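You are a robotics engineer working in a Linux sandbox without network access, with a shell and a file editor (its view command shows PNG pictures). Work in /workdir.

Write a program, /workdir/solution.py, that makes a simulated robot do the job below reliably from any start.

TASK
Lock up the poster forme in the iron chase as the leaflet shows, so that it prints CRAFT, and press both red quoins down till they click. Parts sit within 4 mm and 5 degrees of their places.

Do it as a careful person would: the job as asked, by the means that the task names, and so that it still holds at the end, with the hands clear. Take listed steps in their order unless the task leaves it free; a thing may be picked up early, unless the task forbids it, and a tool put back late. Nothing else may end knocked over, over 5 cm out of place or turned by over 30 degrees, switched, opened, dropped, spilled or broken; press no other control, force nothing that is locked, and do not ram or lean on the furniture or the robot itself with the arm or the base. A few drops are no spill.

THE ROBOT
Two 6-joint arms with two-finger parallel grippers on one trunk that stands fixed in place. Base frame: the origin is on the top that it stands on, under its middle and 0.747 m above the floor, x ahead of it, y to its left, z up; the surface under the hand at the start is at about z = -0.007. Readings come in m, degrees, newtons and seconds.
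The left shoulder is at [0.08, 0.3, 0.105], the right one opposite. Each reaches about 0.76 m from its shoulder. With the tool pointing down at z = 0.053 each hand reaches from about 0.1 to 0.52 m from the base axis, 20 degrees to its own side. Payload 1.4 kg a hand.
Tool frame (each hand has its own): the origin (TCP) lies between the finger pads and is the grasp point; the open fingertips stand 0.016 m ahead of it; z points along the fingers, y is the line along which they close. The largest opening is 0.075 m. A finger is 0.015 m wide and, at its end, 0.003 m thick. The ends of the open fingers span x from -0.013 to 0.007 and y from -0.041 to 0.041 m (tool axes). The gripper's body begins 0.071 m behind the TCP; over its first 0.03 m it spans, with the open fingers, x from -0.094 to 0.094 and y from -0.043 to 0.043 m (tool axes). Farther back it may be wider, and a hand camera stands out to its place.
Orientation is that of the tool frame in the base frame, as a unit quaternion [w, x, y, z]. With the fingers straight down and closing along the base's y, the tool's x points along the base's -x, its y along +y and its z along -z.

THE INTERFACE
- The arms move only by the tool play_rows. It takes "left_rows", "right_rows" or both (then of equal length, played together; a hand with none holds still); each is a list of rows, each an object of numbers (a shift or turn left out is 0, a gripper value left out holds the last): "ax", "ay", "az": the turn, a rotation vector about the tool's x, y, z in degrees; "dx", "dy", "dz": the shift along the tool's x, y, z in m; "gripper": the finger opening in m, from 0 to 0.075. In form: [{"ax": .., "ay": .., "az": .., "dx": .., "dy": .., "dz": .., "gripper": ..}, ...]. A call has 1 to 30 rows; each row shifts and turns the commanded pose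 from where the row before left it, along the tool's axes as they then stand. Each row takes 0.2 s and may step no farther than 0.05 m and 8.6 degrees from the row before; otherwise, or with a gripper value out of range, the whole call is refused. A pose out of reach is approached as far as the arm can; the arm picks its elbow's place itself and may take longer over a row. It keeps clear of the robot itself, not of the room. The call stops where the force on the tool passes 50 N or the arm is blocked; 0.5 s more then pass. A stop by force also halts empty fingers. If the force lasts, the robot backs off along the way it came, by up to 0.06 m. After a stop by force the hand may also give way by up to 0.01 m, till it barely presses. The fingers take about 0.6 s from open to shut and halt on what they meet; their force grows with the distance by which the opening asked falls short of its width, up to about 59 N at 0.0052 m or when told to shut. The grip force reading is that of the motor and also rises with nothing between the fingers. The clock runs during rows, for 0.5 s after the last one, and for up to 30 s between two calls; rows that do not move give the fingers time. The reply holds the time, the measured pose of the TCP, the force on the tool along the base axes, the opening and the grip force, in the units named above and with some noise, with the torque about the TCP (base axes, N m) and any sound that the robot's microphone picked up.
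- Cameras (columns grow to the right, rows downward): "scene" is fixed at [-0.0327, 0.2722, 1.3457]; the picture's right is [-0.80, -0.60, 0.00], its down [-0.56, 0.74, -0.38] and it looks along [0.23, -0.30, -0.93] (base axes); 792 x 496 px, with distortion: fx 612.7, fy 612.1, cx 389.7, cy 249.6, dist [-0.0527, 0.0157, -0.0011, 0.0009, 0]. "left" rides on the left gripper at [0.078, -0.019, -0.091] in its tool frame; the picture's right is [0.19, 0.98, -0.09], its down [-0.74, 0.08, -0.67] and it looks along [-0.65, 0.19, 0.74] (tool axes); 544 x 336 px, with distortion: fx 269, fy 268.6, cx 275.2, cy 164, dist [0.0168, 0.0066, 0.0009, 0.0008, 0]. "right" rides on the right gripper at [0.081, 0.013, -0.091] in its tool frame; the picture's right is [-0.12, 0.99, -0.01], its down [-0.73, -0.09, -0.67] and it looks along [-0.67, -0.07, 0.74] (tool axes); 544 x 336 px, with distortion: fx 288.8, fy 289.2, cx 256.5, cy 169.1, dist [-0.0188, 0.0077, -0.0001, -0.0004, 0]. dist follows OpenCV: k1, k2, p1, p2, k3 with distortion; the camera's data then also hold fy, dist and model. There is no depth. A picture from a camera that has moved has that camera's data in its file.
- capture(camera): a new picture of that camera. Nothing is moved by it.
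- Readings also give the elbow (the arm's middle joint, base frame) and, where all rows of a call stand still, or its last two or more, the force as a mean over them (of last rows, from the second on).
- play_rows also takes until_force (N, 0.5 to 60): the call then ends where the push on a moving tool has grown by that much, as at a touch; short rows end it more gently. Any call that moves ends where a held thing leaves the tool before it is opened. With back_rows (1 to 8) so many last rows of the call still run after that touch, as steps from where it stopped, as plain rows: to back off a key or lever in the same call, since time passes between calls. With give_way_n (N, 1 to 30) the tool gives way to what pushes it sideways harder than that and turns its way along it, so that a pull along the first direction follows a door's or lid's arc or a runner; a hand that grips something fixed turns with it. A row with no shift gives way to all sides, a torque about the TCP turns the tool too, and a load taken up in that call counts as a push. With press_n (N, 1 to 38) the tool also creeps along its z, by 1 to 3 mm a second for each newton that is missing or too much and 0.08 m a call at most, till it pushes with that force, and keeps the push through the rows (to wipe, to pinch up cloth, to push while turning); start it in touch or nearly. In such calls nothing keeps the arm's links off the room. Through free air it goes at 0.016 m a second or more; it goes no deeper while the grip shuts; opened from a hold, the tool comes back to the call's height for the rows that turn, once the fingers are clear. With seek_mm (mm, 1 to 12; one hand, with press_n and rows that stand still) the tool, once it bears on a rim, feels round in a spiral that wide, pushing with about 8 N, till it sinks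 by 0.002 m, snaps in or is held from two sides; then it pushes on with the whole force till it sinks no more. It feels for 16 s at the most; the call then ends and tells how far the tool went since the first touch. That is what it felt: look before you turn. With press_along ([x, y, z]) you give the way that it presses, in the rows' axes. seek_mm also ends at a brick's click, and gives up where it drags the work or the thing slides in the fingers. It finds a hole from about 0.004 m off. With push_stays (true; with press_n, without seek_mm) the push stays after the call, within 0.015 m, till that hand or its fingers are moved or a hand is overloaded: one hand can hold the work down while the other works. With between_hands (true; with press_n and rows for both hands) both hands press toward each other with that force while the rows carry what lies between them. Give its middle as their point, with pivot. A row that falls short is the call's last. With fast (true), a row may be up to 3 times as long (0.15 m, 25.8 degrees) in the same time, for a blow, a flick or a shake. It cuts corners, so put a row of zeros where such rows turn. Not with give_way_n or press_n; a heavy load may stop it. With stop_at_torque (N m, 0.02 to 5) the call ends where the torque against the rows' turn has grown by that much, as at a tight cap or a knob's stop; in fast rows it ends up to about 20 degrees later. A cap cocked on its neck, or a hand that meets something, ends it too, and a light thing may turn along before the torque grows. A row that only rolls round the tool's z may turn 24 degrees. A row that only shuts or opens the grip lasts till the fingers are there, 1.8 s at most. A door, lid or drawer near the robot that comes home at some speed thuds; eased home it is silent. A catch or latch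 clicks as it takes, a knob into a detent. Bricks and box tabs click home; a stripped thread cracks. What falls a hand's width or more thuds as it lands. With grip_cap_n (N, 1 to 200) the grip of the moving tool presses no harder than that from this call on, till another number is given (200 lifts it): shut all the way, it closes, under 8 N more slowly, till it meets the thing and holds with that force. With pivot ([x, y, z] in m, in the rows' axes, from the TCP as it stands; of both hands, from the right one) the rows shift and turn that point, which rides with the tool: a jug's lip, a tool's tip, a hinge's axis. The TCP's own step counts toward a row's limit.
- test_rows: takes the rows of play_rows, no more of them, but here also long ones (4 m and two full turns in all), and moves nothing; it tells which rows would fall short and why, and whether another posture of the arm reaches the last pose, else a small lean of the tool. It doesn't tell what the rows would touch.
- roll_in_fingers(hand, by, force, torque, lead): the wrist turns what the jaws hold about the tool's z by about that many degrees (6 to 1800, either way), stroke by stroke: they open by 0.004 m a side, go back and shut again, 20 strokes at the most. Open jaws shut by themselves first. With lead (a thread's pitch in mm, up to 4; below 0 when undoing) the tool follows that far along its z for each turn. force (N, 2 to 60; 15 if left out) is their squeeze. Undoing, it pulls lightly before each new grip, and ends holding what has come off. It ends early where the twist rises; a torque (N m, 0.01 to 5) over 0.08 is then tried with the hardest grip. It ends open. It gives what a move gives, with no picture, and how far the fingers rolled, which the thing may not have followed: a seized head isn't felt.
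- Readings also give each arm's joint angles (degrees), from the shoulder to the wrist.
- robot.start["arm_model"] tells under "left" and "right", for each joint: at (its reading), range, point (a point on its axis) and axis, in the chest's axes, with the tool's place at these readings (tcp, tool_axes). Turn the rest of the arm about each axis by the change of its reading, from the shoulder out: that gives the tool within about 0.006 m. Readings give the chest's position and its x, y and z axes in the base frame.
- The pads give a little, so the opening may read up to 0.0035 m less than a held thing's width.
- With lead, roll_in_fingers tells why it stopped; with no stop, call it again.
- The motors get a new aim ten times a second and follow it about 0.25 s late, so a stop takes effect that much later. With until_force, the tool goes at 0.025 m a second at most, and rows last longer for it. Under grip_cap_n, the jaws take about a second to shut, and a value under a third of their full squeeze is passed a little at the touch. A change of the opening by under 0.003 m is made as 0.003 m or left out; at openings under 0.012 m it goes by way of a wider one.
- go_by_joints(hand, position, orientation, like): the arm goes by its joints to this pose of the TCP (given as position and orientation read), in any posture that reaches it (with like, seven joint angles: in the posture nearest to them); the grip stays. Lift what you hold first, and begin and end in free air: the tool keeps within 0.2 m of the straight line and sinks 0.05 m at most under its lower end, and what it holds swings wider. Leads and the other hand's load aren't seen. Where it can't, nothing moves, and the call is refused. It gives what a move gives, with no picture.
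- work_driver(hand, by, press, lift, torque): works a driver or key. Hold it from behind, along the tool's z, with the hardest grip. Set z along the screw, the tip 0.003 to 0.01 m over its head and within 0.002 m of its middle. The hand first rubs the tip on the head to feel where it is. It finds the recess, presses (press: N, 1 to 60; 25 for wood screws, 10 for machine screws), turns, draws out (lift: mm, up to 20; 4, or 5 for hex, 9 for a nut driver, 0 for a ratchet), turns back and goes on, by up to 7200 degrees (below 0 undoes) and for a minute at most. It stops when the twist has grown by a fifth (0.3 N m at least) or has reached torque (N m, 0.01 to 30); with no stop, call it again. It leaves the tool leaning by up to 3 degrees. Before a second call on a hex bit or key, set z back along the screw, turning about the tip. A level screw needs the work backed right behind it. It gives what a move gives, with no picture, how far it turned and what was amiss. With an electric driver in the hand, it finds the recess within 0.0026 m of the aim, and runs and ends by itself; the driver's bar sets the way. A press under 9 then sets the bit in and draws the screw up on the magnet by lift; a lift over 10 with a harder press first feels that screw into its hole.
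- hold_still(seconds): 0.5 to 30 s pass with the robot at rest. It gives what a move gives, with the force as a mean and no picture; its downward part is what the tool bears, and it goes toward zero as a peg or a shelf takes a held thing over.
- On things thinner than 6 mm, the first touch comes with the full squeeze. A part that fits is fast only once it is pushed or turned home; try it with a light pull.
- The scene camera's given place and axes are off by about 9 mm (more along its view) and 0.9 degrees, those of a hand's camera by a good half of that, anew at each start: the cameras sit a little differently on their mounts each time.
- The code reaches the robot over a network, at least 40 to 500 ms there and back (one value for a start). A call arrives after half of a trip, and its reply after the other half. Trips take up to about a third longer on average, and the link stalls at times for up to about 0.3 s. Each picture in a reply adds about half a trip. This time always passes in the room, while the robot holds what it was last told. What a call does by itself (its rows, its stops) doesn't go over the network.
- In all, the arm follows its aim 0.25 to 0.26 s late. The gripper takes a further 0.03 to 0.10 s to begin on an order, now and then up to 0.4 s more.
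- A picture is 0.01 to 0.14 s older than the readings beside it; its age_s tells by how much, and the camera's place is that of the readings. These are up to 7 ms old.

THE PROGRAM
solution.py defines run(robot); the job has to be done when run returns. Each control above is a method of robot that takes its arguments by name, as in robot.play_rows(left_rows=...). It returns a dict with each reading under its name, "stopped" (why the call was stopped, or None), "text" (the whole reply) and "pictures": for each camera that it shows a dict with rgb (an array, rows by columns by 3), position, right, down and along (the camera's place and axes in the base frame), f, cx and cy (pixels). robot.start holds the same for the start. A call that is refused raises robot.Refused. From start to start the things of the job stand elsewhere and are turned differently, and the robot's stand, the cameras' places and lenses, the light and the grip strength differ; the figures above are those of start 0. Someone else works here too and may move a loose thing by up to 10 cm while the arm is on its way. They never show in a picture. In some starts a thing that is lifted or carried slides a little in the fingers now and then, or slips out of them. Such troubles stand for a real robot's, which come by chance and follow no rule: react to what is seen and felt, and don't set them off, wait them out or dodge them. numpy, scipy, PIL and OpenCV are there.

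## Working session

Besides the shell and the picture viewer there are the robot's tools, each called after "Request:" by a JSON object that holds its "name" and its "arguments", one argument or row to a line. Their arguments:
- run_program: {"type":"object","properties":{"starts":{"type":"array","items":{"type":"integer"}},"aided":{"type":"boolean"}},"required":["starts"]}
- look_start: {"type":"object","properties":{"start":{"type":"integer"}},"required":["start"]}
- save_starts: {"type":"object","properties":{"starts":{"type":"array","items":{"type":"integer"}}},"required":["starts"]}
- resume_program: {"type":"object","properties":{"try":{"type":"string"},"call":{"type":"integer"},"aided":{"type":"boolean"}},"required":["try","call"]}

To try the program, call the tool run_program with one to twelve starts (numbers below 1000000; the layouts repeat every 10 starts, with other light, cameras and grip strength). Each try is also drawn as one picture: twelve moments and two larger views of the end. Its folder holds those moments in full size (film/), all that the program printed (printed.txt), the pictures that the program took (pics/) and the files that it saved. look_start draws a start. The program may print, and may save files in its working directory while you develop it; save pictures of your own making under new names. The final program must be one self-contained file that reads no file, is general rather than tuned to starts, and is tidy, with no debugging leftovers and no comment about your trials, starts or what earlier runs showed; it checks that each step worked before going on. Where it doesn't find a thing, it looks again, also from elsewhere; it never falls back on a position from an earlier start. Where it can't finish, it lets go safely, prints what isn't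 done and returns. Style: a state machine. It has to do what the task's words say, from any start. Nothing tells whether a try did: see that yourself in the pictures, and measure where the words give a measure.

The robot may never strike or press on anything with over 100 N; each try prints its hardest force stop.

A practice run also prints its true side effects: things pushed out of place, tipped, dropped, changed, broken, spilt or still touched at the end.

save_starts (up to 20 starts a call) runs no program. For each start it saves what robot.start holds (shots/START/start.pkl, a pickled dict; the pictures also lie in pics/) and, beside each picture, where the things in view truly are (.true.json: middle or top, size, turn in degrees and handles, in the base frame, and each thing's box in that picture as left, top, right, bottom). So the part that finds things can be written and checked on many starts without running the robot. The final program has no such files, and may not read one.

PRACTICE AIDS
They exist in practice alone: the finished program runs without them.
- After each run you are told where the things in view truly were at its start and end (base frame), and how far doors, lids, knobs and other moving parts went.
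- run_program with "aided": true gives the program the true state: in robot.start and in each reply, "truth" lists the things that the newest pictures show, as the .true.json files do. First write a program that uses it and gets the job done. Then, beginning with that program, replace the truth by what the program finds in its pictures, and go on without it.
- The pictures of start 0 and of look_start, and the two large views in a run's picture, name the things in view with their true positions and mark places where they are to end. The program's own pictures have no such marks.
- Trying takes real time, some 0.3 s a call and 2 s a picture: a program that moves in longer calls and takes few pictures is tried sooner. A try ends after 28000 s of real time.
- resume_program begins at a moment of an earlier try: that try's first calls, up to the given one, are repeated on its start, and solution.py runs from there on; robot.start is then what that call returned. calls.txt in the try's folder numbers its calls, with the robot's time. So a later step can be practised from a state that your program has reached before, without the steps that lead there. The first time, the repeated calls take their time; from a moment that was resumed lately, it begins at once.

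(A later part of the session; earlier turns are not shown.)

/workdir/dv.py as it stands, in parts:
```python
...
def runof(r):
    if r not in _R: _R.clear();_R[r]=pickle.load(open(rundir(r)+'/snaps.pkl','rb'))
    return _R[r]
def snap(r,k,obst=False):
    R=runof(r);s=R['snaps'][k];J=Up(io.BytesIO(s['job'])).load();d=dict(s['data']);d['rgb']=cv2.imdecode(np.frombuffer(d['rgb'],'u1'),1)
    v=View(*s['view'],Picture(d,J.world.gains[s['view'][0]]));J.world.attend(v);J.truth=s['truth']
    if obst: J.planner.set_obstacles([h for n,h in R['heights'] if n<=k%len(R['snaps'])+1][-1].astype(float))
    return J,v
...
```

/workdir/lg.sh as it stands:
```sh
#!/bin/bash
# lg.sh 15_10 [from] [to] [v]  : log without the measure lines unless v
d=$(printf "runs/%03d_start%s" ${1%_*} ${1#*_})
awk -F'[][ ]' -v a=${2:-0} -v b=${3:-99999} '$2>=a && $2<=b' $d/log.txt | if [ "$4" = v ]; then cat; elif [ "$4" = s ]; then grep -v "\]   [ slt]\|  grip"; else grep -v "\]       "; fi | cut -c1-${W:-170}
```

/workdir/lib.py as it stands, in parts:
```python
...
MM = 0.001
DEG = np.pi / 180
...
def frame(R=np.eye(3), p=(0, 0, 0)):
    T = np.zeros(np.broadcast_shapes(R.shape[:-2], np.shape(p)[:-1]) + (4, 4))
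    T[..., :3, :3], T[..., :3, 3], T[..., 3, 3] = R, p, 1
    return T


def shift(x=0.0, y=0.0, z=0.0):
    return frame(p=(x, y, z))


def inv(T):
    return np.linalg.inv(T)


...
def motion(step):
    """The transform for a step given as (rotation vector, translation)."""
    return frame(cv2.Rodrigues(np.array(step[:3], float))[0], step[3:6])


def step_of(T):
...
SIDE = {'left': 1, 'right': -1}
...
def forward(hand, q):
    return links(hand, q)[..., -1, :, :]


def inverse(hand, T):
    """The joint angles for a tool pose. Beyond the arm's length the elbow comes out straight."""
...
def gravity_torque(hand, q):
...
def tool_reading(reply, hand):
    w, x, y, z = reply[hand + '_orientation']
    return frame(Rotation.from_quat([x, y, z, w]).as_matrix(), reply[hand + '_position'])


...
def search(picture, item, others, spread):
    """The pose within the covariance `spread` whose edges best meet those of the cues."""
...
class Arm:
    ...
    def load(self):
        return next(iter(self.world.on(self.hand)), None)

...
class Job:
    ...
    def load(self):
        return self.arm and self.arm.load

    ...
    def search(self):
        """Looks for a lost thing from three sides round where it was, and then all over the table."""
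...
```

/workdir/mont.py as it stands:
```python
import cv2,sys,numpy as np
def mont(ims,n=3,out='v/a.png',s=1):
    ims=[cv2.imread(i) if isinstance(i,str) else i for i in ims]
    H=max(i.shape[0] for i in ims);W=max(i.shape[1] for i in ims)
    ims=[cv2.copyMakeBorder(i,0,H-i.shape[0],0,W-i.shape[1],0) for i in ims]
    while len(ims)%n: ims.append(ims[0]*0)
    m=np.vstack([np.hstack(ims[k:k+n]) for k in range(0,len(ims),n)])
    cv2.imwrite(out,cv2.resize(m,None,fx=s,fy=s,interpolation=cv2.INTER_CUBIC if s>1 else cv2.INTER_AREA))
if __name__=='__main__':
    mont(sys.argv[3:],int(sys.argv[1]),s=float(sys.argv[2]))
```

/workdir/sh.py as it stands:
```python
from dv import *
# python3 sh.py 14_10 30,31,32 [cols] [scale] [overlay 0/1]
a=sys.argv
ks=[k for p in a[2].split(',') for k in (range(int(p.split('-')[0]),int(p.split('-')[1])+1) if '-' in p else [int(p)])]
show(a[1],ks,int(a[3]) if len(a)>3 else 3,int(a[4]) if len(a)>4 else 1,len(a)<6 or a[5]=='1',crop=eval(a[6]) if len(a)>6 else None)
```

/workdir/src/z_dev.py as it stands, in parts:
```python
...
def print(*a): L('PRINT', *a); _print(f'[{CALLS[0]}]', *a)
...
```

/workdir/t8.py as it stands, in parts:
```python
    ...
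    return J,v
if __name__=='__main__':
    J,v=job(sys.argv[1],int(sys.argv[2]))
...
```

```bash
cd /workdir && export OMP_NUM_THREADS=1 OPENBLAS_NUM_THREADS=1; python3 - <<'E'
import re,glob
for d in sorted(glob.glob('runs/019*')+glob.glob('runs/020*')):
    out=[];g=None
    for l in open(d+'/log.txt'):
        m=re.search(r'\] PICK (\w+ ?\w*) cpu',l)
        if m: name=m[1]
        m=re.search(r'grasp (\w)\w+ w ([\d.]+) cost ([\d.]+) tilt (\d+)',l)
        if m: g=m
        m=re.search(r'grip \(0.0 ([\d.]+)',l)
        if m and g: out.append(f"{''.join(w[0] for w in name.split()[-2:])}{g[1]}{g[4]}:{float(m[1])-float(g[2]):.1f}");g=None
    print(d[5:],' '.join(out))
E
grep -l "held thing left" runs/*/printed.txt runs/*/log.txt | cut -d/ -f2 | sort -u; ls -d runs/01[2-9]* runs/020* | wc -l; grep -h "held thing left" runs/*/log.txt | grep "!" | cut -c1-70
```

```text
019_start14 hsl0:-0.7 lTl20:2.1 lTl0:-0.6 lFl8:-0.5 lAl0:-0.5 lRl0:-0.7 lCl0:-0.4 ar24:-0.7 fsl8:-0.7 ssr20:-0.6 sql8:-0.4 fql14:1.2
019_start15 hsr0:-0.8 lTr24:-0.7 lFl16:-0.5 lAl16:-0.5 lRl24:-0.4 lCr0:-0.5 ar8:-0.5 ar0:-0.5 fsr8:-0.8 ssr0:-0.8 sqr8:-0.3 fqr8:-0.7
019_start16 hsr0:-0.8 lTl0:-0.5 lFr16:-0.7 lFr0:-0.9 lAl16:-0.3 lRr0:-0.4 lCl32:-0.8 ar0:-0.7 fsr8:-0.8 ssr8:-0.8 sqr0:-0.7 fqr8:-0.8
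019_start17 hsl0:-1.0 lTl0:-0.8 lTl0:-0.5 lFl16:-0.5 lAl32:-0.4 lRl16:-0.8 lCl8:-0.6 al0:-0.7 fsl16:-0.8 ssr16:-0.9 sql0:-0.4 fql16:-0.8
019_start18 hsr0:-0.8 lTl8:-0.5 lFl0:-0.8 lAl12:1.5 lAl0:-0.6 lRl0:-0.6 lCl24:-0.5 ar0:-0.8 fsr8:-0.8 ssl24:-0.8 sql0:-0.8 fql0:-0.8
019_start19 
020_start14 hsl0:-0.7 lTl24:-0.3 lFl8:-0.5 lAl0:-0.5 lRl0:-0.7 lCl0:-0.5 ar24:-0.7 fsl8:-0.7 ssr16:-0.7 sql8:-0.5 fql14:-0.3
020_start19 hsl0:-0.9 lTl0:-0.6 lFl0:-0.6 lAl8:-0.6 lRl16:-0.6 lCl16:-0.6 al8:-0.8 fsr24:-0.9 ssr8:-0.9 sql0:-0.3 fql8:-0.7
020_start30 hsr0:-0.7 lTl0:-0.6 lFr32:-0.9 lAl8:-0.6 lRr8:-0.6 lCl8:-0.6 ar8:-0.6 fsr8:-0.8 ssr0:-0.8 sqr0:-0.4 fqr0:-0.8
020_start31 hsr0:-1.0 lTl8:-0.5 lFr16:-0.3 lAr8:-0.6 lRl24:-0.7 lCr16:-0.6 ar0:-0.7 fsr8:-1.0 ssr8:-1.0 sqr16:-0.7 fqr16:-0.7
020_start32 hsl0:-0.7 lTl8:-0.4 lFl0:-0.4 lAl24:-0.4 lAl8:-0.3 lRl16:-0.3 lCl0:-0.3 al8:-0.7 fsl8:-0.7 ssr0:-0.7 sql0:-0.5 fql24:-0.7
020_start33 hsr16:-0.9 lTl27:-3.2 lFl0:-0.5 lAl8:-0.5 lRl0:-0.5 lCl16:-0.9 al16:-0.6 fsr8:-1.0 ssr8:-1.0 sql0:-0.9 fql12:-2.2
020_start34 hsl0:-0.8 lTl24:-0.5 lFl0:-0.6 lAl0:-0.6 lRl0:-0.7 lCl0:-0.6 ar24:-0.6 fsl8:-0.9 ssr16:-0.9 sql8:-0.5 fql24:-0.8
020_start39 hsl0:-0.7 lTl0:-0.6 lFl0:-0.3 lAl8:-0.6 lRl16:-0.3 lCl16:-0.3 al8:-0.7 fsr24:-0.8 ssr8:-0.8 sql0:-0.4 sqr8:-0.4 fql8:-0.7
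020_start41 hsr0:-0.9 lTl8:-0.6 lFr16:-0.3 lAr8:-0.5 lRl24:-0.7 lCr16:-0.3 ar0:-0.6 fsr8:-0.8 fsr8:-1.6 ssr0:-0.8 sqr16:-0.7 fqr16:-0.7
020_start43 hsr16:-0.8 lTl27:-2.5 lFl0:-0.7 lAl8:-0.7 lRl0:-0.9 lCl16:-0.8 al16:-0.7 fsr8:-0.9 ssr8:-0.9 sql0:-0.8 fql12:-0.6
017_start11
019_start17
020_start41
39
[271 514s]   ! play_rows stopped in row 11 (left hand): the held thing
[124 256s]   ! play_rows stopped in row 8 (left hand): the held thing 
[379 661s]   ! play_rows stopped in row 8 (right hand): the held thing
```

```bash
cd /workdir && export OMP_NUM_THREADS=1 OPENBLAS_NUM_THREADS=1; W=150 ./lg.sh 20_30 205 245 | grep -v travel| head -24; echo; W=150 ./lg.sh 20_39 495 535 | grep -v travel | head -30; cat > rc.py <<'E'
from dv import *
r,a,b=sys.argv[1],int(sys.argv[2]),int(sys.argv[3])
for c,n,k,rep in runof(r)['rec']:
    if a<=c<=b and n in('play_rows','go_by_joints'):
        h=k.get('hand') or ('left' if 'left_rows' in k else 'right')
        odd=[l for l in rep['text'].split('\n') if not l.startswith(('time','left_','right_','chest','stops so')) and 'joints allow' not in l]
        print(c,n[:4],len(k.get(h+'_rows',[])),(np.array(rep[h+'_position'])*1000).round(1),np.delete(rep[h+'_joint angles'],2),rep[h+'_wrist_force'],round(rep[h+'_opening']*1000,1),str(odd)[:150] if odd else '')
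E
python3 rc.py 20_41 405 417
```

```text
[205 443s] PICK letter F cpu 72
[205 443s]   grasp left w 48.8 cost 4.3 tilt 8 at (58.6 147.0 -0.0) relay (180.0 -100.0)
[208 458s]   look #50 left (60.8 149.5 68.1) <104.7 -27.5 136.9 57.8 81.0 -50.9>
[215 472s]   slide n=7 miss 4.1/3.0 (-0.9 -3.0 2.4) z (43.6) F [-0.2, -1.2, 0.3]
[216 472s]   look #51 left (60.6 145.0 46.0) <104.6 -27.4 142.0 50.4 81.3 -50.8>
[228 498s] PRINT PICK: the left hand is held up
[228 498s] RECOVER letter F cpu 73
[229 500s]   slide n=1 miss 1.5/inf (1.0 0.9 -0.5) z (70.8) F [-0.1, -0.3, -1.0]
[234 510s] PICK letter F cpu 74
[234 510s]   grasp right w 26.5 cost 5.1 tilt 32 at (57.7 147.0 -0.1) 
[237 518s]   look #52 right (62.1 138.9 65.8) <84.7 21.5 96.3 36.1 73.2 -24.6>
[238 521s]   slide n=1 miss 1.4/3.0 (1.1 0.7 0.3) z (42.1) F [0.6, -0.5, 0.7]
[239 521s]   look #53 right (64.2 137.1 42.5) <84.0 22.6 100.1 31.3 72.7 -25.2>
[242 528s]   slide n=3 miss 1.3/1.5 (-0.6 -0.1 -1.1) z (22.1) F [0.5, -0.5, 0.4]
[243 529s]   grip (0.0 25.6)
[244 532s]   slide n=1 miss 5.3/inf (-0.4 -0.4 -5.3) z (66.0) F [0.0, 0.3, -0.7]
[244 532s] SET letter F cpu 74

[495 836s]   look #112 left (354.4 533.0 73.1) <-36.1 33.0 73.4 68.8 90.4 2.5>
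[497 840s]   slide n=2 miss 2.9/3.0 (-0.5 -0.4 -2.8) z (47.1) F [0.6, -0.6, -0.3]
[498 840s]   look #113 left (352.3 534.6 44.3) <-36.7 34.0 78.5 63.1 89.6 1.4>
[504 854s]   slide n=6 miss 3.7/1.5 (-2.9 -1.4 -1.5) z (27.1) F [-1.0, -0.6, -0.4]
[505 856s]   grip (0.0 51.0)
[506 858s]   slide n=1 miss 2.7/inf (1.2 1.1 -2.2) z (69.4) F [0.8, 0.5, -0.6]
[506 858s] SET side quoin cpu 90
[509 864s]   look #114 left (238.1 121.9 78.8) <51.7 7.7 106.6 61.7 88.7 -25.4>
[513 873s]   slide n=4 miss 1.7/2.0 (-1.2 1.1 -0.5) z (51.3) F [-0.8, -0.7, 0.1]
[514 873s]   look #115 left (235.9 124.4 50.9) <51.8 8.9 111.8 55.8 89.1 -25.2>
[515 875s]   slide n=1 miss 1.0/1.0 (-0.4 0.5 -0.7) z (49.0) F [0.0, -0.8, 0.2]
[517 878s] PRINT SET: the left hand is held up
[517 878s] RECOVER side quoin cpu 90
[518 880s]   slide n=1 miss 1.9/inf (-1.1 1.0 -1.1) z (88.3) F [0.2, -0.6, -0.3]
[519 880s] RELAY side quoin cpu 95
[522 887s]   look #116 left (248.8 53.9 71.1) <56.3 22.2 90.0 64.5 89.0 -11.3>
[524 891s]   slide n=2 miss 2.0/2.0 (-1.1 0.7 -1.4) z (34.3) F [-0.5, 0.8, -0.6]
[525 893s]   slide n=1 miss 0.8/inf (-0.7 0.3 0.0) z (26.3) F [0.7, -0.8, 0.3]
[526 895s]   grip (55.4 55.1)
[527 897s]   slide n=1 miss 1.7/inf (-0.9 1.3 -0.5) z (70.4) F [-0.4, 0.5, -0.4]
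[528 897s]   look #117 left (250.5 57.3 70.0) <55.3 22.5 89.8 65.1 89.1 -11.1>
[532 902s] PICK side quoin cpu 95
[532 902s]   grasp right w 51.4 cost 0.2 tilt 8 at (253.7 51.3 -0.0) 
[535 909s]   look #118 right (256.9 51.1 72.7) <60.5 28.0 80.7 63.4 82.3 -54.9>
405 play 5 [ 240.6 -150.6   51.7] [ 22.6 -18.8 140.4  50.3  80.2 112.4] [-1.0, 0.0, 0.0] 14.7 
406 play 9 [ 240.8 -149.2   29.3] [ 22.7 -16.4 144.3  44.   79.8 112.6] [-0.5, -0.4, 0.8] 14.5 
408 play 8 [ 243.7 -144.3   29. ] [ 23.5 -15.2 143.7  43.2  79.8 113.4] [-0.6, 0.0, 0.3] 14.5 
409 play 7 [ 246.  -143.3   28.6] [ 23.6 -15.  143.7  42.4  79.8 113.5] [-1.5, -0.9, 2.3] 14.5 
410 play 7 [ 245.9 -143.6   28.3] [ 23.5 -14.9 143.7  42.4  79.8 113.5] [-0.2, -0.3, 1.7] 14.5 
411 go_b 0 [ 246.1 -142.5   29.3] [ 23.5 -15.  143.7  42.4  79.5 113.5] [-1.2, -0.5, 0.3] 14.5 
412 play 6 [ 246.5 -143.5   28.8] [ 23.4 -15.  143.7  42.5  79.6 113.4] [0.7, 0.0, 1.6] 14.5 
413 play 6 [ 246.  -143.8   28.5] [ 23.4 -15.1 143.8  42.5  79.7 113.5] [-0.4, -0.5, 1.9] 14.5 
414 play 6 [ 245.9 -144.4   28.4] [ 23.3 -15.1 143.8  42.6  79.7 113.6] [0.8, -0.1, 1.3] 14.5 
415 go_b 0 [ 246.5 -143.9   29.3] [ 23.2 -15.1 143.8  42.5  79.4 113.6] [-0.2, 0.1, 0.4] 14.5 
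416 play 3 [ 243.4 -144.    28.9] [ 23.4 -15.2 143.8  43.1  79.4 113.4] [0.0, 0.5, -0.5] 20.5 
417 play 8 [ 242.6 -144.5   74.3] [ 23.1 -19.3 135.7  55.3  79.  113.1] [0.4, 0.1, -0.1] 20.5 
```

```bash
cd /workdir && export OMP_NUM_THREADS=1 OPENBLAS_NUM_THREADS=1; python3 rc.py 20_30 209 228; echo; python3 rc.py 20_39 497 518; python3 sh.py 20_39 112-115 2 1 1; python3 -c "
from dv import *
R=runof('20_39')
for i in range(112,118): print(i,[(t['centre'],t['yaw'],t['tilt']) for t in R['snaps'][i]['truth'] if 'short wedge' in t['name']])"
```

```text
209 play 6 [ 22.1 120.6  46.9] [104.5 -26.  141.7  50.3  81.1 -51. ] [-0.3, -1.0, 0.6] 67.0 
210 play 5 [ 22.1 121.   48.6] [104.7 -27.1 142.   50.2  81.3 -50.9] [-0.4, -1.3, 1.0] 67.0 
211 play 7 [ 21.3 121.6  46.7] [104.8 -26.8 142.3  49.9  81.2 -50.7] [-0.6, -0.8, 1.6] 66.6 
212 play 5 [ 21.9 122.2  45. ] [104.6 -25.8 142.1  50.1  81.1 -50.9] [-0.4, -1.9, 0.8] 66.6 
213 go_b 0 [ 22.2 119.6  45.2] [104.4 -25.7 142.   49.6  81.2 -51. ] [0.0, -0.9, -0.1] 67.0 
214 play 6 [ 22.2 120.8  47.3] [104.5 -26.6 142.   50.   81.3 -50.8] [-0.3, -1.2, -0.7] 67.0 
215 play 5 [ 22.4 121.4  49.2] [104.5 -27.4 142.1  50.3  81.3 -50.8] [-0.2, -1.2, 0.3] 67.0 
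217 play 9 [ 16.9 113.9  30. ] [105.3 -25.1 145.5  43.2  81.1 -50. ] [-0.9, -3.0, 2.9] 66.6 
218 play 10 [ 17.8 116.1  27.8] [104.7 -24.8 145.7  43.4  80.5 -50.2] [-2.2, -5.0, 4.2] 66.6 
219 go_b 0 [ 17.5 111.2  29.5] [104.8 -24.8 145.6  42.5  80.9 -50.2] [-0.1, -1.6, -0.5] 67.0 
220 play 11 [ 17.9 114.1  28.7] [104.7 -24.8 145.6  43.1  80.7 -50.3] [-1.1, -2.4, 0.9] 66.6 
221 go_b 0 [ 17.4 111.2  29.4] [104.8 -24.7 145.6  42.5  80.9 -50.3] [0.2, -0.7, 0.6] 67.0 
222 play 11 [ 18.5 113.4  29.6] [104.6 -24.9 145.6  43.1  80.8 -50.2] [-0.8, -2.1, 0.9] 67.0 
223 go_b 0 [ 18.3 110.9  29.9] [104.6 -25.  145.6  42.6  81.  -50.3] [-0.8, -1.6, 0.7] 67.0 
224 play 14 [ 17.9 114.1  29.1] [104.5 -25.3 145.8  43.1  80.5 -50.3] [-2.4, -3.5, 0.7] 66.6 
225 go_b 0 [ 17.6 110.8  29.9] [104.5 -25.3 145.8  42.3  80.6 -50.3] [-1.2, -1.3, 0.6] 67.0 
226 play 14 [ 17.5 113.7  28.9] [104.8 -25.1 145.8  42.9  80.6 -50.3] [-1.2, -2.0, 2.3] 66.6 
227 go_b 0 [ 17.5 111.   29.8] [104.8 -25.1 145.8  42.4  80.9 -50.3] [0.3, -0.7, 2.7] 67.0 
228 go_b 0 [ 18.1 111.   29.6] [104.8 -25.1 145.8  42.4  81.1 -50.4] [-0.6, -1.1, 2.0] 67.0 

497 play 6 [375.4 532.1  42.3] [-36.7  34.   78.7  62.9  89.6   1.4] [0.6, -0.6, -0.3] 69.4 
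499 play 8 [377.5 534.2  24.5] [-36.7  35.1  80.9  59.2  89.7   1.6] [-0.3, 0.1, 0.7] 69.4 
500 play 5 [376.4 533.5  23.7] [-36.7  35.   81.2  59.2  89.7   1.6] [0.8, -0.4, 0.1] 69.4 
501 play 5 [374.6 531.8  20.7] [-36.8  35.   82.   58.8  89.4   1.6] [1.4, 1.1, -0.3] 69.4 
502 play 12 [380.9 535.9  31.2] [-36.8  34.3  80.5  59.1  89.4   1.5] [-0.1, 0.2, -0.2] 69.4 
503 play 7 [377.7 534.8  29.9] [-36.8  33.8  81.6  58.6  89.6   1.5] [1.4, 0.6, -0.7] 69.4 
504 play 12 [372.7 531.5  23.7] [-36.8  34.7  81.8  59.5  89.8   1.5] [-1.0, -0.6, -0.4] 69.4 
505 play 3 [372.4 530.7  22.3] [-36.7  34.9  81.8  59.7  89.8   1.6] [-1.1, -1.3, -0.3] 51.0 
506 play 8 [374.5 530.6  66.1] [-36.4  34.1  73.1  69.4  90.    1.8] [0.8, 0.5, -0.6] 51.0 
508 play 24 [246.   89.   77.4] [ 51.7   7.6 106.7  61.5  88.7 -25.5] [1.2, -0.8, 0.3] 51.0 
510 play 7 [243.1  92.2  49.7] [ 51.8   8.7 112.   55.7  88.7 -25.8] [-0.4, 0.1, 0.0] 51.0 
511 play 7 [244.2  91.7  46.9] [ 51.9   9.5 111.8  55.6  89.  -25.7] [-0.8, 0.7, -1.0] 51.0 
512 play 8 [245.3  88.9  51.7] [ 52.1   8.9 111.3  55.7  89.1 -25.3] [-0.4, -0.2, -0.6] 51.0 
513 play 9 [244.2  92.2  49.6] [ 51.7   8.9 111.7  55.8  89.  -25.2] [-0.8, -0.7, 0.1] 51.0 
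515 play 2 [245.1  92.6  45.9] [ 51.5   9.5 112.1  55.2  89.  -25.2] [0.0, -0.8, 0.2] 51.0 
516 play 6 [245.   93.1  40. ] [ 51.5   9.9 113.   53.9  89.1 -25.1] [0.0, -1.3, 5.4] 51.0 
517 go_b 0 [244.7  93.2  40.8] [ 51.6   9.8 112.9  54.2  89.1 -25.1] [0.3, -0.8, 2.6] 51.0 
518 play 8 [244.3  94.8  85.5] [ 51.5   7.4 105.2  64.5  89.2 -25. ] [0.2, -0.6, -0.3] 51.0 
112 [([0.377, 0.518, 0.006], -143.0, 0)]
113 [([0.377, 0.518, 0.006], -143.0, 0)]
114 [([0.258, 0.099, 0.06], 102.0, 0)]
115 [([0.255, 0.101, 0.034], 102.0, 0)]
116 [([0.268, 0.031, 0.053], 112.0, 1)]
117 [([0.271, 0.034, 0.006], 112.0, 0)]
```

View /workdir/v/a.png

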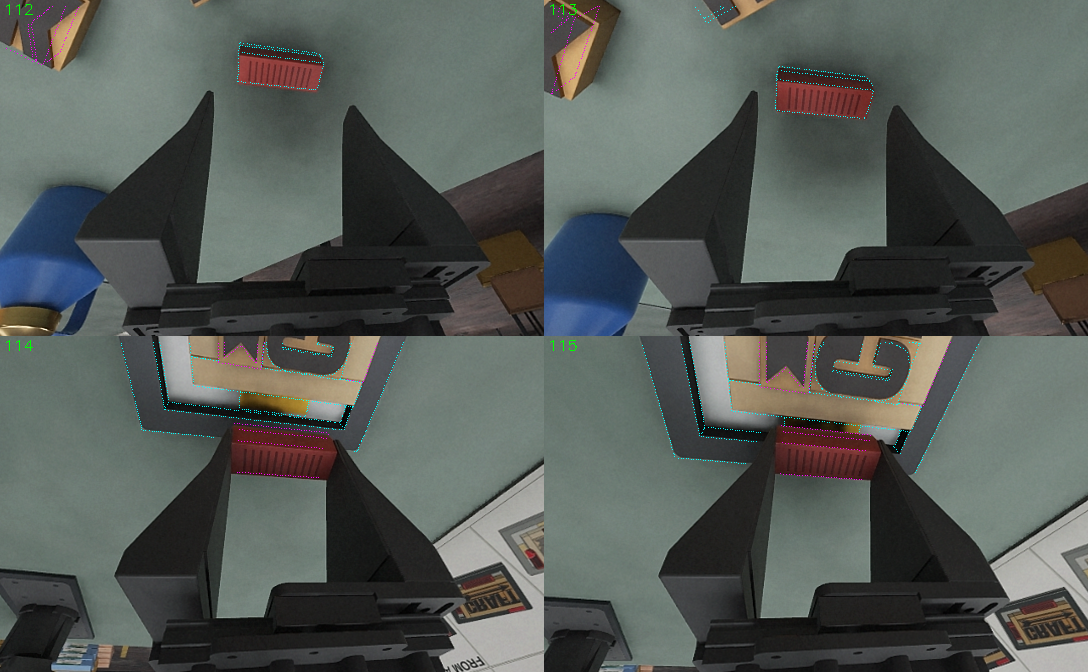

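```bash
cd /workdir && export OMP_NUM_THREADS=1 OPENBLAS_NUM_THREADS=1; cat > fr.py <<'E'
# reconstruct commanded joints per call -> fr.pkl
from dv import *
def moves(r):
    cmd={};q={};out=[]
    for c,n,k,rep in runof(r)['rec']:
        if n=='go_by_joints':
            h=k['hand'];w,x,y,z=k['orientation'];cmd[h]=frame(Rotation.from_quat([x,y,z,w]).as_matrix(),k['position']);q[h]=inverse(h,tool_reading(rep,h))
        if n=='play_rows':
            h='left' if 'left_rows' in k else 'right';path=[cmd[h]]
            for row in k[h+'_rows']:
                path.append(path[-1]@motion(np.array([row.get(a,0) for a in('ax','ay','az','dx','dy','dz')])*np.repeat([DEG,1],3)))
            cmd[h]=path[-1];q1=inverse(h,tool_reading(rep,h))
            if len(k)==1 and not rep['stopped']: out.append(dict(c=c,h=h,q0=q[h],q1=q1,path=inverse(h,np.array(path)),F=np.array(rep[h+'_wrist_force'])))
            q[h]=q1
    return out
if __name__=='__main__':
    pickle.dump({r:moves(r) for r in sys.argv[1:]},open('fr.pkl','wb'))
E
python3 fr.py 19_14 19_15 19_16 19_17 19_18 20_30 20_31 20_32 20_33 20_34 20_39 20_41 20_43 20_19; python3 - <<'E'
from dv import *
np.set_printoptions(precision=2)
D=pickle.load(open('fr.pkl','rb'))
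for m in D['20_39']:
    if 494<=m['c']<=516: print(m['c'],'dc',np.degrees(m['path'][-1]-m['path'][0]),'dq',np.degrees(m['q1']-m['q0']),'trail',np.degrees(m['path'][-1]-m['q1']))
print(np.degrees(snap('20_39',113)[0].arm.lag))
E
```

```text
494 dc [ -6.47  68.83 -25.65  -5.95  -0.21   1.66] dq [ -5.99  67.86 -26.2   -5.11   0.93   2.49] trail [-0.36  0.19  0.16 -0.28 -0.54  0.07]
496 dc [-0.17  0.87  5.18 -5.61 -0.17 -1.03] dq [-0.3   0.92  4.04 -5.33 -0.39 -0.65] trail [-0.23  0.14  1.3  -0.56 -0.31 -0.31]
497 dc [-0.34 -1.3   1.08 -0.38 -0.49 -0.49] dq [-0.33  0.05  1.07 -0.4  -0.41 -0.46] trail [-0.25 -1.21  1.32 -0.55 -0.4  -0.35]
499 dc [ 0.09  2.06  2.32 -3.92  0.4   0.79] dq [-0.04  1.05  2.39 -3.84  0.12  0.22] trail [-0.12 -0.2   1.25 -0.63 -0.12  0.22]
500 dc [-0.08 -0.8   0.83 -0.29 -0.19 -0.25] dq [-0.03 -0.01  0.22  0.04 -0.04 -0.03] trail [-0.17 -0.99  1.85 -0.96 -0.27  0.  ]
501 dc [-0.05 -0.79  0.6  -0.33 -0.15  0.03] dq [-0.07 -0.09  0.87 -0.46 -0.26  0.04] trail [-0.14 -1.7   1.58 -0.83 -0.16 -0.01]
502 dc [ 0.22 -0.7  -2.37  0.72  0.43 -0.11] dq [ 0.09 -0.6  -1.64  0.42  0.03 -0.08] trail [-0.02 -1.8   0.86 -0.53  0.24 -0.04]
503 dc [-0.01 -0.11  1.37 -0.28  0.12 -0.02] dq [-0.08 -0.61  1.28 -0.59  0.14 -0.09] trail [ 0.05 -1.3   0.95 -0.22  0.23  0.03]
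504 dc [ 0.05  2.3   0.09  0.88 -0.19  0.08] dq [0.05 0.88 0.2  0.88 0.27 0.1 ] trail [ 0.05  0.12  0.84 -0.21 -0.23  0.  ]
505 dc [0. 0. 0. 0. 0. 0.] dq [ 0.07  0.38 -0.23  0.32  0.03  0.07] trail [-0.02 -0.26  1.06 -0.53 -0.26 -0.07]
506 dc [ 0.41 -2.26 -9.39 10.43  0.49  0.58] dq [ 0.25 -0.92 -8.57  9.67  0.19  0.24] trail [ 0.13 -1.6   0.25  0.23  0.03  0.26]
508 dc [ 88.95 -25.77  34.13  -8.69  -1.21 -27.66] dq [ 88.14 -26.37  33.52  -7.85  -1.32 -27.29] trail [ 0.94 -1.    0.85 -0.61  0.14 -0.1 ]
510 dc [ 0.03  2.76  4.88 -5.68  0.49  0.2 ] dq [ 0.11  1.02  5.36 -5.79 -0.03 -0.47] trail [ 0.86  0.74  0.37 -0.5   0.66  0.56]
511 dc [ 0.1   0.45 -1.21 -0.02  0.43  0.57] dq [ 0.09  0.72 -0.12 -0.28  0.4   0.24] trail [ 0.87  0.47 -0.72 -0.25  0.68  0.89]
512 dc [ 0.01 -1.74 -0.34  0.53 -0.53  0.32] dq [ 0.13 -0.56 -0.58  0.19  0.    0.3 ] trail [ 0.75 -0.72 -0.48  0.09  0.15  0.91]
513 dc [-0.61  0.7   1.19  0.1  -0.    0.02] dq [-0.27  0.    0.55  0.03 -0.03  0.13] trail [ 0.41 -0.02  0.17  0.16  0.18  0.8 ]
515 dc [-0.21  0.98  0.56 -0.98  0.03  0.01] dq [-0.22  0.51  0.3  -0.59 -0.06 -0.06] trail [ 0.43  0.46  0.42 -0.24  0.27  0.87]
516 dc [ 0.04  0.94  1.98 -2.91  0.02  0.03] dq [-0.03  0.46  0.89 -1.21  0.09  0.22] trail [ 0.49  0.94  1.5  -1.93  0.2   0.68]
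[[-0.04 -0.61 -0.58 -0.34  0.08 -0.02]
 [ 0.7   0.44  0.42  0.44  0.3   0.78]]
```

```bash
cd /workdir && export OMP_NUM_THREADS=1 OPENBLAS_NUM_THREADS=1; cat > fr2.py <<'E'
from dv import *
from scipy.optimize import least_squares
np.set_printoptions(precision=2)
D=pickle.load(open('fr.pkl','rb'))
for r in sys.argv[1:]:
  rec=runof(r)['rec']
  for h in SIDE:
    A=[(c,k,rep) for c,n,k,rep in rec if n=='go_by_joints' and k['hand']==h]+[(1e9,0,0)]
    for (c0,k,rep),(c1,_,_) in zip(A,A[1:]):
        M=[m for m in D[r] if m['h']==h and c0<m['c']<c1 and np.linalg.norm(m['F'])<2.5]
        if len(M)<60: continue
        w,x,y,z=k['orientation'];C=frame(Rotation.from_quat([x,y,z,w]).as_matrix(),k['position'])
        q1=np.array([m['q1'] for m in M]);dq=q1-np.array([m['q0'] for m in M]);T=forward(h,np.array([m['path'][-1] for m in M]))
        last=np.array([m['path'][-1]-m['path'][max(0,len(m['path'])-7)] for m in M])
        ok=(np.abs(dq)>1*DEG)&(np.abs(last)>1.5*DEG)&(dq*last>0);s=np.sign(last);tau=gravity_torque(h,q1)
        def res(p): return np.degrees((inverse(h,C@motion(p[:6])@inv(C)@T)-q1-s*(p[6:12]+np.abs(tau)*np.r_[0,p[12:15],0,0])-tau*np.r_[0,p[15:18],0,0]))
        f=least_squares(lambda p:res(p)[ok],np.zeros(18),loss='soft_l1',f_scale=.2);p=f.x
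        sc=np.repeat([DEG,MM],3)
        print(r,h[0],c0,len(M),'E',p[:6]/sc,'meas',step_of(inv(C)@tool_reading(rep,h))/sc,'\n    band',np.degrees(p[6:12]),np.degrees(p[12:15]),'sag',np.degrees(p[15:18]),'rms',np.sqrt((res(p)**2*ok).sum(0)/ok.sum(0)))
E
python3 fr2.py 20_39 20_31 20_32 20_34 19_16
```

```text
20_39 l 1 253 E [-0.06 -0.11  0.03 -1.85  0.59 -0.85] meas [-0.    0.    0.11  0.   -0.3   0.1 ] 
    band [0.24 0.2  0.38 0.34 0.36 0.45] [0.08 0.03 0.14] sag [-0.03 -0.01 -0.22] rms [0.26 0.27 0.27 0.2  0.23 0.3 ]
20_39 r 2 84 E [-0.09  0.02  0.05 -0.47  0.65  0.17] meas [ 0.    0.   -0.11 -0.1   0.2  -0.  ] 
    band [0.28 0.33 2.48 0.12 0.35 0.42] [ 0.06 -0.36  0.62] sag [-0.02 -0.03 -0.59] rms [0.22 0.22 0.31 0.24 0.17 0.22]
20_31 l 1 63 E [-0.1   0.03 -0.05 -0.79  0.01  0.19] meas [-0.    0.    0.11  0.   -0.3   0.  ] 
    band [ 0.29  0.17 -0.01  0.58  0.46  0.47] [ 0.07  0.12 -0.18] sag [-0.03 -0.01  0.16] rms [0.35 0.26 0.31 0.3  0.31 0.29]
20_31 r 2 282 E [ 0.01 -0.02 -0.09 -1.85  0.61  0.33] meas [-0.  -0.   0.   0.   0.2  0. ] 
    band [0.31 0.02 0.75 0.37 0.51 0.36] [ 0.11 -0.04  0.04] sag [-0.05  0.01 -0.19] rms [0.36 0.3  0.29 0.25 0.29 0.3 ]
20_32 l 1 295 E [ 0.19 -0.25  0.06 -1.88 -1.13 -2.3 ] meas [ 0.   0.  -0.  -0.1 -0.3  0.1] 
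    band [0.29 0.06 0.22 0.38 0.45 0.48] [0.1  0.05 0.07] sag [-0.03 -0.05 -0.06] rms [0.22 0.23 0.32 0.25 0.23 0.27]
20_34 l 1 65 E [-0.15 -0.08 -0.16 -0.97  1.06 -0.28] meas [-0.   0.  -0.   0.  -0.3  0. ] 
    band [0.29 0.13 0.16 0.52 0.51 0.33] [ 0.07  0.06 -0.17] sag [-0.02  0.    0.14] rms [0.24 0.16 0.22 0.18 0.26 0.21]
20_34 l 152 127 E [ 0.24  0.18  0.14  1.93 -0.48 -1.08] meas [-0.    0.   -0.    0.93  0.55  0.11] 
    band [0.33 0.   0.78 0.36 0.63 0.45] [ 0.09 -0.06  0.37] sag [-0.04 -0.02  0.13] rms [0.15 0.18 0.22 0.18 0.24 0.19]
19_16 l 32 60 E [-0.07  0.05  0.18  1.72 -0.14  0.84] meas [-0.1  -0.08  0.1  -0.53  0.01 -0.26] 
    band [0.26 0.29 2.61 0.44 0.36 0.36] [ 0.05 -0.38  0.06] sag [-0.02 -0.01 -0.15] rms [0.32 0.25 0.33 0.22 0.34 0.34]
19_16 r 2 254 E [ 0.13 -0.06  0.08 -1.19 -0.81 -1.37] meas [ 0.    0.23 -0.    0.   -0.    0.  ] 
    band [ 0.29  0.19 -0.06  0.39  0.42  0.36] [0.07 0.12 0.3 ] sag [-0.02 -0.03 -0.29] rms [0.33 0.27 0.35 0.26 0.31 0.33]
```

```bash
cd /workdir && export OMP_NUM_THREADS=1 OPENBLAS_NUM_THREADS=1; cat > fr3.py <<'E'
from dv import *
from scipy.optimize import least_squares
np.set_printoptions(precision=2)
D=pickle.load(open('fr.pkl','rb'))
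for r,h,c1 in [('20_39','left',516),('20_32','left',540),('20_31','right',550),('19_16','right',530)]:
    MM_=[m for m in D[r] if m['h']==h and m['c']<c1 and np.linalg.norm(m['F'])<2.5]
    for a in range(0,len(MM_)-25,42):
        M=MM_[a:a+42]
        C=shift(.28,.15*SIDE[h],.1)
        q1=np.array([m['q1'] for m in M]);dq=q1-np.array([m['q0'] for m in M]);T=forward(h,np.array([m['path'][-1] for m in M]))
        last=np.array([m['path'][-1]-m['path'][max(0,len(m['path'])-7)] for m in M])
        ok=(np.abs(dq)>.5*DEG)&(np.abs(last)>.7*DEG)&(dq*last>0);s=np.sign(last);tau=gravity_torque(h,q1)
        def res(p): return np.degrees(inverse(h,C@motion(p)@inv(C)@T)-q1)-s*([.29,.15,.5,.38,.42,.42]+np.abs(tau)*[0,.08,0,0,0,0])-tau*[0,-.03,-.02,0,0,0]
        p=least_squares(lambda p:res(p)[ok],np.zeros(6),loss='soft_l1',f_scale=.2).x
        print(r,M[0]['c'],'E',p/np.repeat([DEG,MM],3),'rms',np.sqrt((res(p)**2*ok).sum(0)/ok.sum(0)))
E
python3 fr3.py
```

```text
20_39 3 E [-0.05 -0.08 -0.03  0.88 -0.53  0.65] rms [0.18 0.18 0.25 0.17 0.22 0.24]
20_39 114 E [ 0.02  0.05 -0.09  1.89 -0.8   0.99] rms [0.23 0.18 0.17 0.17 0.11 0.29]
20_39 183 E [-0.03  0.08 -0.06  2.46  0.14  0.26] rms [0.13 0.12 0.16 0.16 0.14 0.22]
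20_39 251 E [-0.09  0.05 -0.12  1.51  0.58  0.31] rms [0.1  0.2  0.18 0.17 0.24 0.21]
20_39 315 E [-0.16  0.07 -0.08  1.34  1.27  0.4 ] rms [0.14 0.19 0.26 0.14 0.05 0.21]
20_39 379 E [-0.01 -0.01  0.01  1.61  1.67 -0.09] rms [0.15 0.18 0.24 0.17 0.65 0.15]
20_32 3 E [-0.05 -0.13 -0.04  1.46 -0.01  0.44] rms [0.24 0.24 0.3  0.19 0.24 0.15]
20_32 108 E [-0.1   0.12 -0.19  1.42  0.14  1.56] rms [0.08 0.12 0.27 0.18 0.04 0.3 ]
20_32 168 E [-0.23  0.   -0.07  1.07 -0.53  2.39] rms [0.15 0.15 0.2  0.21 0.07 0.13]
20_32 231 E [-0.11 -0.02 -0.01  0.96 -0.68  1.21] rms [0.18 0.16 0.22 0.21 0.12 0.24]
20_32 297 E [-0.16 -0.1   0.11  0.37 -1.43  1.23] rms [0.13 0.15 0.2  0.2  0.14 0.26]
20_32 367 E [-0.32  0.04  0.13  0.11 -1.41  1.39] rms [0.13 0.17 0.26 0.21 0.22 0.15]
20_32 432 E [-0.21 -0.16  0.08  1.22 -0.68  2.15] rms [0.1  0.15 0.24 0.25 0.09 0.21]
20_31 14 E [ 0.   -0.15 -0.04  1.44  0.07  0.14] rms [0.45 0.26 0.28 0.24 0.28 0.38]
20_31 108 E [ 0.08  0.07 -0.12  1.72  0.61 -0.86] rms [0.16 0.24 0.24 0.17 0.26 0.27]
20_31 215 E [ 0.17  0.12  0.14  1.62  0.81 -0.21] rms [0.14 0.22 0.3  0.26 0.27 0.23]
20_31 318 E [-0.02  0.23  0.16  1.34  1.13 -1.06] rms [0.17 0.19 0.22 0.24 0.22 0.24]
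20_31 383 E [ 0.1   0.35  0.13  1.39  1.42 -0.55] rms [0.17 0.18 0.24 0.19 0.19 0.21]
20_31 443 E [-0.14  0.12  0.16  2.66  0.62 -0.03] rms [0.09 0.2  0.21 0.17 0.09 0.24]
20_31 508 E [-0.11  0.39  0.19  2.1   0.78 -1.39] rms [0.2  0.23 0.19 0.22 0.16 0.27]
19_16 14 E [-0.11 -0.09 -0.06  0.99 -0.3  -0.63] rms [0.33 0.23 0.29 0.18 0.34 0.25]
19_16 109 E [-0.18  0.08 -0.02  0.53 -0.81 -0.21] rms [0.24 0.25 0.2  0.22 0.18 0.31]
19_16 207 E [-0.04  0.03 -0.01  1.3  -0.71  0.85] rms [0.24 0.24 0.27 0.23 0.37 0.25]
19_16 305 E [-0.03  0.2  -0.06  1.22 -1.07  0.87] rms [0.08 0.18 0.2  0.19 0.09 0.18]
19_16 403 E [-0.06  0.13 -0.1   1.79 -1.46  1.13] rms [0.08 0.18 0.28 0.23 0.16 0.34]
19_16 463 E [-0.12  0.12 -0.03  1.91 -1.63  0.99] rms [0.2  0.21 0.18 0.19 0.11 0.23]
```

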